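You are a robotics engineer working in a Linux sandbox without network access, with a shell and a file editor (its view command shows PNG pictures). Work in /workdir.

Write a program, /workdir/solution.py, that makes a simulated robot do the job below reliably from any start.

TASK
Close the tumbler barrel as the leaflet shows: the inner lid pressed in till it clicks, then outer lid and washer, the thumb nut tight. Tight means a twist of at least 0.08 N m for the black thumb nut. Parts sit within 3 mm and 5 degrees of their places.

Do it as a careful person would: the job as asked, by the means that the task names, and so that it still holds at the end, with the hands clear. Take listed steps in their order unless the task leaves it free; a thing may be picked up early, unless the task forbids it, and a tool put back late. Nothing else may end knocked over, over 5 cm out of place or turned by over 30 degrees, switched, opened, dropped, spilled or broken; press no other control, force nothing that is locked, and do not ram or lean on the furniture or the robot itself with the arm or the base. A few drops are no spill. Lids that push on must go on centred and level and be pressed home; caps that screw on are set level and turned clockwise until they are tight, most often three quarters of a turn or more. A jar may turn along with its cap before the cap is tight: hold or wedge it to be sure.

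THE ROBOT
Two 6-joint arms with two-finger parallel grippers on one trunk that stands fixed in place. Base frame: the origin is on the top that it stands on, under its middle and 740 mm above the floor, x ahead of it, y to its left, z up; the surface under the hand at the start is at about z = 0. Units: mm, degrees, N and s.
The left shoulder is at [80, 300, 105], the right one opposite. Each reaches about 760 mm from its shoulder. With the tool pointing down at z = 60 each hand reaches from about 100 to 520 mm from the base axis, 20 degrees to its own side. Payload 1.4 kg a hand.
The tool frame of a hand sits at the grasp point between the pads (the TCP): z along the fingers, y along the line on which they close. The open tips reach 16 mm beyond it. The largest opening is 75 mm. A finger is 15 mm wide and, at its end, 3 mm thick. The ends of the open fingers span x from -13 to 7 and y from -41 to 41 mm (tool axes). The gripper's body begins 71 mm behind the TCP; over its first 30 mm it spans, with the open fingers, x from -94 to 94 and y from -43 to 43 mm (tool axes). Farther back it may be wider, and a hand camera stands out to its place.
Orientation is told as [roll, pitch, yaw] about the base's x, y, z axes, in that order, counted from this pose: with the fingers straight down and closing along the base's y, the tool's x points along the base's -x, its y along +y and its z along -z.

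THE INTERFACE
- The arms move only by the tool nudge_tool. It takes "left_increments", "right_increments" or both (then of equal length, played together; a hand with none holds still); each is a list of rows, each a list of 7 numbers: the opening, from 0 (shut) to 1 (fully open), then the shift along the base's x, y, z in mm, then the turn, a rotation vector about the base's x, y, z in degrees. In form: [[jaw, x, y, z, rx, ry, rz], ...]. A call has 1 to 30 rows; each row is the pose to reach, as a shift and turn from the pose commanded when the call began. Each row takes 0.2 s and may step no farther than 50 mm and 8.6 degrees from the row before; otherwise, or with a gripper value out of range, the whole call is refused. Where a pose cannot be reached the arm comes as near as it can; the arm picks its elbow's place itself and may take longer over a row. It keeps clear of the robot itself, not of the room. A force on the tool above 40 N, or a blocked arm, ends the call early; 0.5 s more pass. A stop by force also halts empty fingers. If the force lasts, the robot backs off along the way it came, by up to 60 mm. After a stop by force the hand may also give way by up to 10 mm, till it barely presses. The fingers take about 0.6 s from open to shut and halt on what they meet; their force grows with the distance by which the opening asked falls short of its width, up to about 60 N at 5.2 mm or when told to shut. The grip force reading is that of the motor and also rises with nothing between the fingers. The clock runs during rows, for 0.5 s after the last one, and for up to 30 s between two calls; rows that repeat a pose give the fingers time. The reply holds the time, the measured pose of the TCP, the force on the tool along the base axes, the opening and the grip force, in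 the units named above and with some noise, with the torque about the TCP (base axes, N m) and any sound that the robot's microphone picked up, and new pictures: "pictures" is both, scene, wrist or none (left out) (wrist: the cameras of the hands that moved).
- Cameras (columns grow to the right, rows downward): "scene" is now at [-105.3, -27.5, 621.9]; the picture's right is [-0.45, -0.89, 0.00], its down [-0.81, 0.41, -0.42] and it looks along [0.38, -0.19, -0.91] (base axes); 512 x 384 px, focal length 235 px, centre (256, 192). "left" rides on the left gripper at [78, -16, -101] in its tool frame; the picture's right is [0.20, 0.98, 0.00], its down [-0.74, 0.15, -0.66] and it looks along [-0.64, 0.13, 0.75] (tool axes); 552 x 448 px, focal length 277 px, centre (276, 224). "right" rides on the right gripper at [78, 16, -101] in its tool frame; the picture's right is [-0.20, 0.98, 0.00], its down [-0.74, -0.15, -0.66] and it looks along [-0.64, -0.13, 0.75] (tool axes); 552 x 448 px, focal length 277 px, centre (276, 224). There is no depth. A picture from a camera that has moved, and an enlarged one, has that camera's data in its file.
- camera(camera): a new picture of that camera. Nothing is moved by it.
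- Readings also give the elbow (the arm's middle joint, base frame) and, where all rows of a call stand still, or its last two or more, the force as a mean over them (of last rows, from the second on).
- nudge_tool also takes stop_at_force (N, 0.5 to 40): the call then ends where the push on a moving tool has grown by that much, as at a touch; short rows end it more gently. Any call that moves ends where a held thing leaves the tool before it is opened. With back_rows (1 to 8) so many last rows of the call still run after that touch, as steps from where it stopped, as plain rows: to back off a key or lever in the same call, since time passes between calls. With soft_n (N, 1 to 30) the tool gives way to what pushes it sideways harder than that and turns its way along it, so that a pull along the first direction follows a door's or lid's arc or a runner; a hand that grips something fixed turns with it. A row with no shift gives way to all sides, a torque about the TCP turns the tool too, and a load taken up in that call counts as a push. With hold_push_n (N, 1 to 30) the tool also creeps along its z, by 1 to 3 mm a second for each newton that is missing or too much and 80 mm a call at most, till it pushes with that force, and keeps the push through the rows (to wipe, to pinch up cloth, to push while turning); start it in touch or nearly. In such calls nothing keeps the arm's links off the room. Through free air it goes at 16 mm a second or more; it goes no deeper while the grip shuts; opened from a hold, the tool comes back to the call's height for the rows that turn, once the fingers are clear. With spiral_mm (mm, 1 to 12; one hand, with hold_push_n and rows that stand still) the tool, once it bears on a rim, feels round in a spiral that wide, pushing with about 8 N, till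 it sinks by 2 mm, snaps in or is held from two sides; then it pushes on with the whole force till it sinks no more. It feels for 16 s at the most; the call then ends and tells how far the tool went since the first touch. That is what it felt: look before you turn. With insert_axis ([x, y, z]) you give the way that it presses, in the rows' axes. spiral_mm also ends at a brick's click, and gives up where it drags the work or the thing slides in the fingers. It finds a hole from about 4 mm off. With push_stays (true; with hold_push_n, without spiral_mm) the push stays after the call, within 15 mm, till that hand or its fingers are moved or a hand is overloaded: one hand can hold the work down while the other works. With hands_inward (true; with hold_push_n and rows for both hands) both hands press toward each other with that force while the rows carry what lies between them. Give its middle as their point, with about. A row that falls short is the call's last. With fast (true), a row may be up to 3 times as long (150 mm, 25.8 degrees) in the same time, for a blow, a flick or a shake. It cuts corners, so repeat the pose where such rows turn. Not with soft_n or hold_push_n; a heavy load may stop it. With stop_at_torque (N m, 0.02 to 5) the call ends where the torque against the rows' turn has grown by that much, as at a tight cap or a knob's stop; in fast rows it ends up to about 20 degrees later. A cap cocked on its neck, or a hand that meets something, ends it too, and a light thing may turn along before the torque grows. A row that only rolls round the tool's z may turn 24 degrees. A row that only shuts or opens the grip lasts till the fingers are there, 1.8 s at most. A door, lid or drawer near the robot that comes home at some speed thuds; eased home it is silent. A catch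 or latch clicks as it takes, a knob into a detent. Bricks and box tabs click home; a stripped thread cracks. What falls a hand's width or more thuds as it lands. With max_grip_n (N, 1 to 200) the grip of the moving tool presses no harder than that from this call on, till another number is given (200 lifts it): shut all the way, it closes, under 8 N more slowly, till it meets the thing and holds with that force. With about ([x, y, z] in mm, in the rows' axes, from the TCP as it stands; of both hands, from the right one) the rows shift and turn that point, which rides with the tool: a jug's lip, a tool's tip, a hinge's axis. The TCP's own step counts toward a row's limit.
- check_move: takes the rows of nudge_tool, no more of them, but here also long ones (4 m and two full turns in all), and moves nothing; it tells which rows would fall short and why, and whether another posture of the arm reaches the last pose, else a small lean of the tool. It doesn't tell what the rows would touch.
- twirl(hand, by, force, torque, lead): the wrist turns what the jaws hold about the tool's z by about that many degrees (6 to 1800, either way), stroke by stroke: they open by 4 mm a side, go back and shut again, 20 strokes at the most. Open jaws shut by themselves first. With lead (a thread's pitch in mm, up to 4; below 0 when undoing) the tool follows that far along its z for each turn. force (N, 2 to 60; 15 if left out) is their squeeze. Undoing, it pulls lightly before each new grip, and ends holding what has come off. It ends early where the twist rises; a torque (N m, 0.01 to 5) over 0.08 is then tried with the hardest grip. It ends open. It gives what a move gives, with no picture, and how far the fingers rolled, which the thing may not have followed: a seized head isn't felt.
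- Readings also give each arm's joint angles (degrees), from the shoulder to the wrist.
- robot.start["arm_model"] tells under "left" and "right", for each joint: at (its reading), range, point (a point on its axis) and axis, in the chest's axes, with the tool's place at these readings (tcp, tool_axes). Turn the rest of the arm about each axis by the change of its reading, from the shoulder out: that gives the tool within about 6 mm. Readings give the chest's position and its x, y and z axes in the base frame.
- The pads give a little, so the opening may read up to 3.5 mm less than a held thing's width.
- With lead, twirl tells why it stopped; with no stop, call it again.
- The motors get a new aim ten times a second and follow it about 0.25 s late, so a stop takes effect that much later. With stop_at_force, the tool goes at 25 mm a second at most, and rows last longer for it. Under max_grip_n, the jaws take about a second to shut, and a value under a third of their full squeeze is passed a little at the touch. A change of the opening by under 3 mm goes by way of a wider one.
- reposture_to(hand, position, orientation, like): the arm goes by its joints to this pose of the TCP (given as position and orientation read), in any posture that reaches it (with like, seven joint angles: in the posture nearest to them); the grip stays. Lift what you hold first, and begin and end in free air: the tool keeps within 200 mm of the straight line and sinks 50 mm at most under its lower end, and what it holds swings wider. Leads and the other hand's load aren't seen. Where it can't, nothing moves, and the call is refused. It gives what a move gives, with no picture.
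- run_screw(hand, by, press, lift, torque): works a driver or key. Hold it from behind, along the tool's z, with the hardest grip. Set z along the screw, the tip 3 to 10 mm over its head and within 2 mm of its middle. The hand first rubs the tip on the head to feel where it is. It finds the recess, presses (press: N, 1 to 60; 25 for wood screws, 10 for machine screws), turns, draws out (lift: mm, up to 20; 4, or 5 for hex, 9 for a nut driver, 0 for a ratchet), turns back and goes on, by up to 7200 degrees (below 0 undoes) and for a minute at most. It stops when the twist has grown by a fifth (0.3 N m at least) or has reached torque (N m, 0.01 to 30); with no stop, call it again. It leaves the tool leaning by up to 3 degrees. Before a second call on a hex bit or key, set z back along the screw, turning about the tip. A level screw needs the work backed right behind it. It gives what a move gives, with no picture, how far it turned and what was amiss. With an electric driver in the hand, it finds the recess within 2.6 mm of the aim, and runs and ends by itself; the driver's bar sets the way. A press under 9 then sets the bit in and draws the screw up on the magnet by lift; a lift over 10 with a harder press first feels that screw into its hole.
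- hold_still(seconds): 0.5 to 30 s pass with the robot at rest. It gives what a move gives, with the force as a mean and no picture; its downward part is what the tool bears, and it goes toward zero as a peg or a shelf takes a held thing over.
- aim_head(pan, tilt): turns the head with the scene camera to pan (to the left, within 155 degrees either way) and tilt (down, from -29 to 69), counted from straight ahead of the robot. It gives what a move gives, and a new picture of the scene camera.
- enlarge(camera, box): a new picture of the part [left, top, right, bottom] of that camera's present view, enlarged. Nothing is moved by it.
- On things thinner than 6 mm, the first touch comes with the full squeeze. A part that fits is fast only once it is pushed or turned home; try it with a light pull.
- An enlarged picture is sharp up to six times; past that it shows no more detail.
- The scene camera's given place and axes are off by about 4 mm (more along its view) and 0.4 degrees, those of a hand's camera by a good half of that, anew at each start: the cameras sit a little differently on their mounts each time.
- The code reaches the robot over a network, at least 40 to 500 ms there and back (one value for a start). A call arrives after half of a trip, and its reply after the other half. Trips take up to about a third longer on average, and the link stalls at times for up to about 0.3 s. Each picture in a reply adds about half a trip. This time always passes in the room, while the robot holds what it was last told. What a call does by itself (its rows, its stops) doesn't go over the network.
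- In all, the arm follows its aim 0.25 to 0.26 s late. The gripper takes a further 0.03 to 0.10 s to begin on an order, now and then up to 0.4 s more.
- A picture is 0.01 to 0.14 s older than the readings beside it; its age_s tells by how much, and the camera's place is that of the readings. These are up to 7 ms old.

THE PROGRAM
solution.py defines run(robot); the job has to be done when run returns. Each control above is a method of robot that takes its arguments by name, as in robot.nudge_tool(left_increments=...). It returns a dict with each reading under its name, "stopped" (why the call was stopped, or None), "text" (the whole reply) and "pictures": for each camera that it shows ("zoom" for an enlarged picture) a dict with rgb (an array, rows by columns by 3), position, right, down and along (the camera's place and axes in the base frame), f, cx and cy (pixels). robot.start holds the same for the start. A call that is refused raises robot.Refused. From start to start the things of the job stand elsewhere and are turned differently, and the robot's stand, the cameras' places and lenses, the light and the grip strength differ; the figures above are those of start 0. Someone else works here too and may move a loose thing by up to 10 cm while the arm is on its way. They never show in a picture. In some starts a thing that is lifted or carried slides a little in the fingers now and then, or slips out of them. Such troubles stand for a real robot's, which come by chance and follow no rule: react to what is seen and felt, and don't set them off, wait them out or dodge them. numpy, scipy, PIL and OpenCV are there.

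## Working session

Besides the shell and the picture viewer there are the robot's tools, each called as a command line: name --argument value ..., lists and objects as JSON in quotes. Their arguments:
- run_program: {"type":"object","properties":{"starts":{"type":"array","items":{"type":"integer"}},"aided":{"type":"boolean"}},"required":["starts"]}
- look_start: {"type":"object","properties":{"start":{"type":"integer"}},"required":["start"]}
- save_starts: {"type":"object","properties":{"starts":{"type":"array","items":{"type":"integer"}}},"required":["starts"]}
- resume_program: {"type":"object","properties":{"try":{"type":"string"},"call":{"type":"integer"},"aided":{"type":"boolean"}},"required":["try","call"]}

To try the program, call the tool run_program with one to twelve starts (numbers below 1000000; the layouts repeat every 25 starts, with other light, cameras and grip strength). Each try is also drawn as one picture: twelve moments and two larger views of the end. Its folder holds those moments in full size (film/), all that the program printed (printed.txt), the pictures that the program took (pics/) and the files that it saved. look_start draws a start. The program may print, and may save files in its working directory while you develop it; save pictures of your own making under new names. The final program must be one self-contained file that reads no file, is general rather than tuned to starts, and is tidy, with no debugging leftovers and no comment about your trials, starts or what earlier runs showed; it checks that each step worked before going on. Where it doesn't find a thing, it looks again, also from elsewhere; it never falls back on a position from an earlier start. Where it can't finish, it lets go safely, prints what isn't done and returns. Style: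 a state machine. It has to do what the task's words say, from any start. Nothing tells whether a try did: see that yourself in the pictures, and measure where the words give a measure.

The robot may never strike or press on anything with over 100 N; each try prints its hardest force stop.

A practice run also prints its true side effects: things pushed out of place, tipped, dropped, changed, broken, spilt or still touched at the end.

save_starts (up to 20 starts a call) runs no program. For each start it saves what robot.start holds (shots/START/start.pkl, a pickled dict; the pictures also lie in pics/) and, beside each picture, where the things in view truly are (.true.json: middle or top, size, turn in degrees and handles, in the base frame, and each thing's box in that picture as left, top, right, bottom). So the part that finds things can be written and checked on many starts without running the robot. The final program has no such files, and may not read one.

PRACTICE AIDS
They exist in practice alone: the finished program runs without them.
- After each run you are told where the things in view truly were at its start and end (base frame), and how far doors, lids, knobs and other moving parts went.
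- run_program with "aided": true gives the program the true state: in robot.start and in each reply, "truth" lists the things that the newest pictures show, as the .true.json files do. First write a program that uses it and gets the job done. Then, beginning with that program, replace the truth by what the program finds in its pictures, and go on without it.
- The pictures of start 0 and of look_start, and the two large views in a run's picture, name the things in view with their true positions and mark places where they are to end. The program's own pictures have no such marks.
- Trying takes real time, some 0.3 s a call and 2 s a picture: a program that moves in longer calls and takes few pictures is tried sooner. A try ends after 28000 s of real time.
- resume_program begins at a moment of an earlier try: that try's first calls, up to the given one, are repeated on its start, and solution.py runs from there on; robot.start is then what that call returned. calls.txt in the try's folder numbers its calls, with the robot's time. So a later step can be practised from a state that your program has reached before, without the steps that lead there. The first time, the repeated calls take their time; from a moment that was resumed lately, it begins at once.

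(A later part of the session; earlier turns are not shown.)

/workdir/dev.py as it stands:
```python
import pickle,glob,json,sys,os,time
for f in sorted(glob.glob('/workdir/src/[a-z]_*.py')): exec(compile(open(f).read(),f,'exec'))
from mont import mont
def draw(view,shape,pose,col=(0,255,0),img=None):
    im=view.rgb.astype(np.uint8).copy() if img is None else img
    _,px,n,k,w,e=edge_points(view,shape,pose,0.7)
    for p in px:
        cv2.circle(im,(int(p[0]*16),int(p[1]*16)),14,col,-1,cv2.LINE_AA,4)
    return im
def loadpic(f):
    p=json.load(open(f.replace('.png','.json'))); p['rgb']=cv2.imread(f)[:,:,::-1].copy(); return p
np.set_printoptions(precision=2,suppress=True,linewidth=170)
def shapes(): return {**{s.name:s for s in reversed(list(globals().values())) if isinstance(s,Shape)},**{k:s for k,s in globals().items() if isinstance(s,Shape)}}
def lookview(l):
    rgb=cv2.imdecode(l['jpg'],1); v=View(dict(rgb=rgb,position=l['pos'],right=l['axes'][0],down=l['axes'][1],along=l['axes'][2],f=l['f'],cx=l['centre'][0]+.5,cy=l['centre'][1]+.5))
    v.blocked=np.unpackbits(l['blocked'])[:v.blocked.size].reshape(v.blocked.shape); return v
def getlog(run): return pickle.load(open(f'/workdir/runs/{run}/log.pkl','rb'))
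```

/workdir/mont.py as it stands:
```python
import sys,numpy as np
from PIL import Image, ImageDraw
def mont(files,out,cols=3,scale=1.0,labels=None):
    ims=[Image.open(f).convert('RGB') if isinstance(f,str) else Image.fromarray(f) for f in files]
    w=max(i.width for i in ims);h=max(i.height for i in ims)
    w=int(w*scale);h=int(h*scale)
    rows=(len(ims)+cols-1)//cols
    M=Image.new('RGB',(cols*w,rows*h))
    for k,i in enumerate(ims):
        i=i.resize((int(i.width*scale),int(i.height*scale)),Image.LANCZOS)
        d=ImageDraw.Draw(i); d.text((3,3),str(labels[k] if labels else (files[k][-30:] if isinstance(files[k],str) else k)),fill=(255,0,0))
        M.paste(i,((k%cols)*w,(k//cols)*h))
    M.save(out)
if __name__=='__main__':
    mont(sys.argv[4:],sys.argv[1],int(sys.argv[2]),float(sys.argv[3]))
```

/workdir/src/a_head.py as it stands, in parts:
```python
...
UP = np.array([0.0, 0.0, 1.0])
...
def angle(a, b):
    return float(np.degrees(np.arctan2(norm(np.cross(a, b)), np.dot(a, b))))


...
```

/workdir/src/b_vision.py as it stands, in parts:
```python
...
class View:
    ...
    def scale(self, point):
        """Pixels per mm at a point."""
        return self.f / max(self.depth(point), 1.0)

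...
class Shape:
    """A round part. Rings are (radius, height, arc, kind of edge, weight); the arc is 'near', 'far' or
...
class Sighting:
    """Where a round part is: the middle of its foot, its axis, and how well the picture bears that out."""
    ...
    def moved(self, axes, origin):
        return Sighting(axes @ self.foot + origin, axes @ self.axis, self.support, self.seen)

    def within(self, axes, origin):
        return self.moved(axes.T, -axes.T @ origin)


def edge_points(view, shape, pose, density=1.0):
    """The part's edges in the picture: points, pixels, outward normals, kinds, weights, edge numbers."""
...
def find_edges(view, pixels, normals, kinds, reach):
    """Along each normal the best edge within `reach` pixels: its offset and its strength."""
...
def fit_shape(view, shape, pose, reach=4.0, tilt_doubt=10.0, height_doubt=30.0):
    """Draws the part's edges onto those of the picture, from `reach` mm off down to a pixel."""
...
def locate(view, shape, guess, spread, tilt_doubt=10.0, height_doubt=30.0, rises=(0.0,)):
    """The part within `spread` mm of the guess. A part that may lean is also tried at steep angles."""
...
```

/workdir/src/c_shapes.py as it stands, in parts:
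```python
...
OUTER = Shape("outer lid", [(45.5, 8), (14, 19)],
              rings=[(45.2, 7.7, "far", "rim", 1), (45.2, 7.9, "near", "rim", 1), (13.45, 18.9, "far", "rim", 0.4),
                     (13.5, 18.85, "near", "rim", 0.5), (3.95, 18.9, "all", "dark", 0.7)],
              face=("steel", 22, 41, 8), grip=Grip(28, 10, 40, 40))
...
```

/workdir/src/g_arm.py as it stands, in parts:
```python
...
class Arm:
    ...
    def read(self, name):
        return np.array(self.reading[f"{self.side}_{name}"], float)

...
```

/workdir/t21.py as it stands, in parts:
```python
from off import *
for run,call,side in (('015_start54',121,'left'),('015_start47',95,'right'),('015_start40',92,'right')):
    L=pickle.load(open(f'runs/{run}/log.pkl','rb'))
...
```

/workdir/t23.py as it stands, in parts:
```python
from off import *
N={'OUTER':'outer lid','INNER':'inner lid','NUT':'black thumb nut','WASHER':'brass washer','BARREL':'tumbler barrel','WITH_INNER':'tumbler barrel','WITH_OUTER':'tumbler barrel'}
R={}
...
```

```bash
cd /workdir; cat > t24.py <<'E'
exec(open('dev.py').read())
UPT = Shape("outer lid", [(45.5, 19)],
                 rings=[(45.4, 18.8, "far", "rim", 1), (45.3, 11.3, "near", "rim", 0.6), (43, 18.9, "all", "any", 0.7),
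                        (10.3, 13, "all", "any", 0.8)], face=("steel", 16, 38, 13))
ims=[];lab=[]
for run,idx in (('015_start47',(36,37)),('015_start54',(29,36,35,41))):
    L=getlog(run)
    for k in idx:
        l=L['looks'][k]; v=lookview(l); g=Sighting(*l['guess'])
        t=np.array([346,-165,0.]) if '47' in run else np.array([193,76,0.])
        g=Sighting(t) if v.pos[2]>400 else Sighting(t).within(*l['hand'][2:])
        p=locate(v,UPT,g,15,20,30,(-7,0,7)); q=locate(v,OUTER,g,15,20,30,(-7,0,7))
        w=p if v.pos[2]>400 else p.moved(*l['hand'][2:])
        print(run,k,w.foot,f'{angle(w.axis,UP):.1f} {p.support:.2f} outer {q.support:.2f}')
        _,px,n,kinds,w,e=edge_points(v,UPT,p); o,s=find_edges(v,px,n,kinds,1.0*v.scale(p.foot))
        print('   ',[(round(float(np.median(o[e==i])/v.scale(p.foot)),2),round(float(np.median(s[e==i])),2)) for i in range(len(UPT.rings))])
        ims.append(draw(v,UPT,p)); lab.append(f'{k} {p.support:.2f}')
mont(ims,'v/a.png',3,0.85,lab)
E
python3 t24.py
```

```text
015_start47 36 [ 343.82 -162.81   -7.45] 2.2 0.44 outer 0.53
    [(-0.04, 0.47), (0.1, 0.08), (-0.01, 0.13), (0.04, 0.34)]
015_start47 37 [ 363.82 -171.25  -30.91] 6.5 0.51 outer 0.57
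    [(-0.13, 0.33), (-0.35, 0.57), (0.16, 0.54), (-0.05, 0.54)]
015_start54 29 [203.32  84.83  -5.46] 0.7 0.47 outer 0.53
    [(0.0, 0.37), (-0.27, 0.24), (0.42, 0.03), (-0.11, 0.38)]
015_start54 36 [196.48  78.06 -11.08] 2.6 0.44 outer 0.53
    [(-0.0, 0.54), (0.01, 0.46), (-0.09, 0.03), (0.02, 0.33)]
015_start54 35 [191.36  85.1    9.83] 1.1 0.81 outer 0.72
    [(-0.03, 0.45), (-0.14, 0.51), (0.17, 0.22), (-0.14, 0.26)]
015_start54 41 [194.28  82.32 -10.71] 0.5 0.42 outer 0.50
    [(-0.07, 0.32), (-0.35, 0.06), (0.01, 0.27), (-0.02, 0.08)]
```

View /workdir/v/a.png

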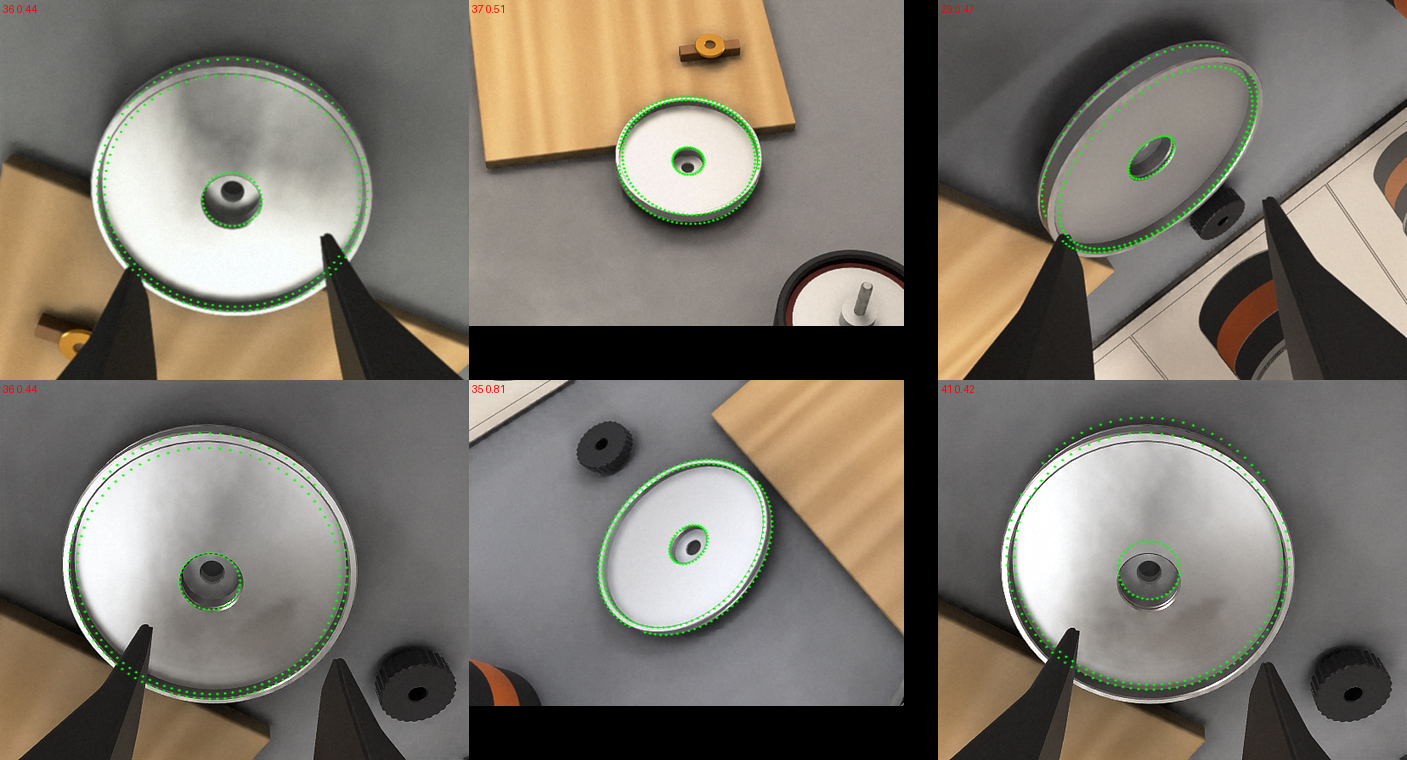

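```bash
cd /workdir; cat > t24.py <<'E'
exec(open('dev.py').read())
UPT = Shape("outer lid", [(45.5, 19)],
                 rings=[(45.4, 18.8, "far", "rim", 1), (45.4, 18.8, "near", "any", 0.5), (10.3, 13, "all", "any", 0.8)], face=("steel", 16, 38, 13))
ims=[];lab=[]
for run,idx in (('015_start47',(36,)),('015_start54',(29,36,41))):
    L=getlog(run)
    for k in idx:
        l=L['looks'][k]; v=lookview(l); g=Sighting(*l['guess'])
        t=np.array([345,-163,0.]) if '47' in run else np.array([196,79,0.])
        g=Sighting(t).within(*l['hand'][2:])
        p=locate(v,UPT,g,8,1,.1)
        p=fit_shape(v,UPT,p,1.5,10,30)
        w=p.moved(*l['hand'][2:])
        print(run,k,w.foot,f'{angle(w.axis,UP):.1f} {p.support:.2f}')
        im=draw(v,UPT,p); ims.append(im); lab.append(f'{k} {p.support:.2f}')
mont(ims,'v/a.png',2,1.3,lab)
E
python3 t24.py
```

```text
015_start47 36 [ 339.36 -163.91   -0.49] 2.3 0.57
015_start54 29 [192.86  84.05  -2.26] 2.5 0.57
015_start54 36 [193.92  83.01  -2.4 ] 2.3 0.61
015_start54 41 [193.97  82.93  -2.63] 2.4 0.62
```

View /workdir/v/a.png

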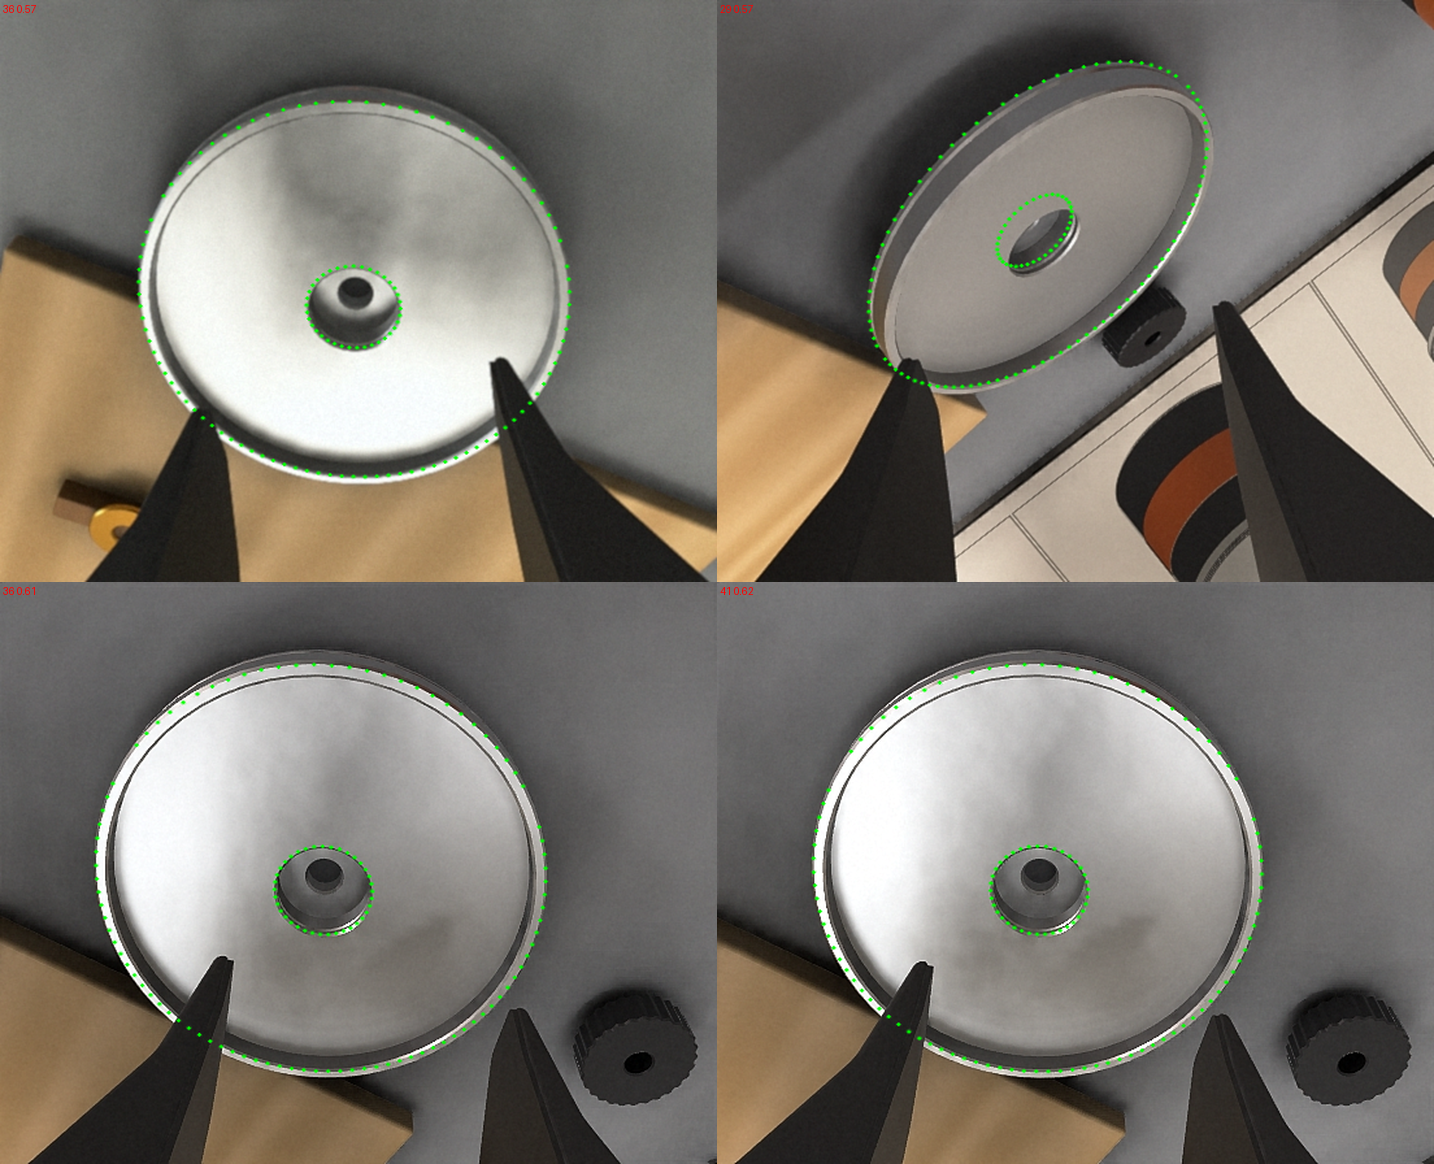

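```bash
cd /workdir; cat > t24.py <<'E'
exec(open('dev.py').read())
UPT = Shape("outer lid", [(45.5, 19)],
                 rings=[(45.4, 18.9, "far", "bright", 1), (45.2, 19, "near", "bright", 0.8), (43.1, 18.9, "far", "dark", 0.8), (42.9, 13, "far", "bright", 0.6),
                        (10.2, 12.9, "all", "any", 1)], face=("steel", 16, 38, 13), slack=0.6)
ims=[];lab=[]
for run,idx in (('015_start47',(36,37,30)),('015_start54',(29,36,35,41,28,31))):
    L=getlog(run)
    for k in idx:
        l=L['looks'][k]; v=lookview(l); g=Sighting(*l['guess'])
        t=np.array([346,-165,0.]) if '47' in run else np.array([193,76,0.])
        g=Sighting(t) if v.pos[2]>400 else Sighting(t).within(*l['hand'][2:])
        p=locate(v,UPT,g,15,20,30,(-7,0,7)); q=locate(v,OUTER,g,15,20,30,(-7,0,7))
        w=p if v.pos[2]>400 else p.moved(*l['hand'][2:])
        print(run,k,w.foot,f'{angle(w.axis,UP):.1f} {p.support:.2f} outer {q.support:.2f}')
        _,px,n,kinds,w,e=edge_points(v,UPT,p); o,s=find_edges(v,px,n,kinds,1.0*v.scale(p.foot))
        print('   ',[(round(float(np.median(o[e==i])/v.scale(p.foot)),2),round(float(np.median(s[e==i])),2)) for i in range(len(UPT.rings))])
# upright lids seen with the upturned shape
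for run in ('015_start47','015_start54','015_start55','015_start45'):
    for l in [l for l in getlog(run)['looks'] if l['name']=='OUTER' and l['fit'][2]>.68 and not l['held']][:4]:
        v=lookview(l); p=locate(v,UPT,Sighting(*l['fit'][:2]),15,20,30,(-7,0,7)); print(f"{l['fit'][2]:.2f}/{p.support:.2f}",end=' ')
E
python3 t24.py
```

```text
015_start47 36 [ 340.32 -163.63   -0.1 ] 0.2 0.69 outer 0.53
    [(-0.03, 0.36), (0.0, 0.3), (-0.01, 0.47), (0.23, 0.3), (-0.18, 0.34)]
015_start47 37 [ 344.76 -165.47   -5.43] 0.3 0.82 outer 0.57
    [(0.02, 0.32), (0.01, 0.56), (-0.06, 0.58), (0.37, 0.35), (-0.17, 0.57)]
015_start47 30 [ 344.91 -165.5    -5.7 ] 0.3 0.83 outer 0.52
    [(0.03, 0.32), (0.0, 0.57), (-0.05, 0.59), (0.36, 0.36), (-0.16, 0.56)]
015_start54 29 [194.56  83.96  -0.23] 1.0 0.51 outer 0.53
    [(0.18, 0.2), (-0.02, 0.34), (0.0, 0.36), (0.67, 0.18), (-0.28, 0.38)]
015_start54 36 [194.34  82.08  -2.15] 1.1 0.65 outer 0.53
    [(-0.04, 0.49), (-0.02, 0.58), (0.04, 0.55), (0.23, 0.3), (0.12, 0.33)]
015_start54 35 [191.86  85.36   8.88] 1.0 0.83 outer 0.72
    [(-0.04, 0.45), (-0.01, 0.54), (0.07, 0.39), (0.26, 0.27), (0.02, 0.26)]
015_start54 41 [194.35  82.01  -2.3 ] 1.0 0.66 outer 0.50
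    [(-0.04, 0.49), (-0.0, 0.57), (0.07, 0.53), (0.24, 0.32), (0.13, 0.33)]
015_start54 28 [190.95  84.     8.49] 0.9 0.85 outer 0.62
    [(-0.03, 0.46), (-0.06, 0.57), (0.03, 0.41), (0.27, 0.27), (0.01, 0.26)]
015_start54 31 [195.26  83.64   0.08] 1.0 0.50 outer 0.54
    [(0.24, 0.17), (-0.01, 0.32), (-0.0, 0.39), (0.67, 0.17), (-0.26, 0.41)]
0.84/0.45 0.79/0.40 0.79/0.41 0.73/0.16 0.76/0.39 0.75/0.45 0.77/0.41 0.77/0.28 0.77/0.32 0.84/0.44 0.89/0.43 0.77/0.26 0.71/0.40 0.78/0.25 0.68/0.30 0.70/0.29 
```

```bash
cd /workdir; cat > t24.py <<'E'
exec(open('dev.py').read())
V=[]
for run,idx in (('015_start47',(36,37)),('015_start54',(29,36,35,31))):
    L=getlog(run)
    for k in idx:
        l=L['looks'][k]; v=lookview(l)
        t=np.array([346,-165,0.]) if '47' in run else np.array([193,76,0.])
        V.append([v,Sighting(t) if v.pos[2]>400 else Sighting(t).within(*l['hand'][2:])])
def mk(x): return Shape("o", [(45.5, 19)],rings=[(45.4, x[0], "far", "bright", 1), (x[1], 19, "near", "bright", 0.8), (x[2], 18.9, "far", "dark", 0.8), (x[3], x[4], "far", "bright", 0.6),(x[5], x[6], "far", "any", 1),(x[7], x[8], "near", "any", 1)], slack=0.6)
x=np.array([18.9,45.2,43.1,42.9,13.6,10.2,12.9,10.2,12.9])
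for v in V: v[1]=locate(v[0],mk(x),v[1],15,20,30,(-7,0,7))
f=lambda x:np.array([fit_shape(v,mk(x),p,1.5).support for v,p in V])
b=f(x).mean()
for st in (.5,.25,.12):
  for i in range(9):
    for s in (st,-st):
        while True:
            y=x.copy(); y[i]+=s; c=f(y).mean()
            if c>b+1e-3: x,b=y,c
            else: break
print(x,f(x))
E
python3 t24.py
```

```text
[19.26 45.2  43.22 43.15 13.72 10.2  12.9  10.2  13.9 ] [0.77 0.87 0.75 0.7  0.83 0.75]
```

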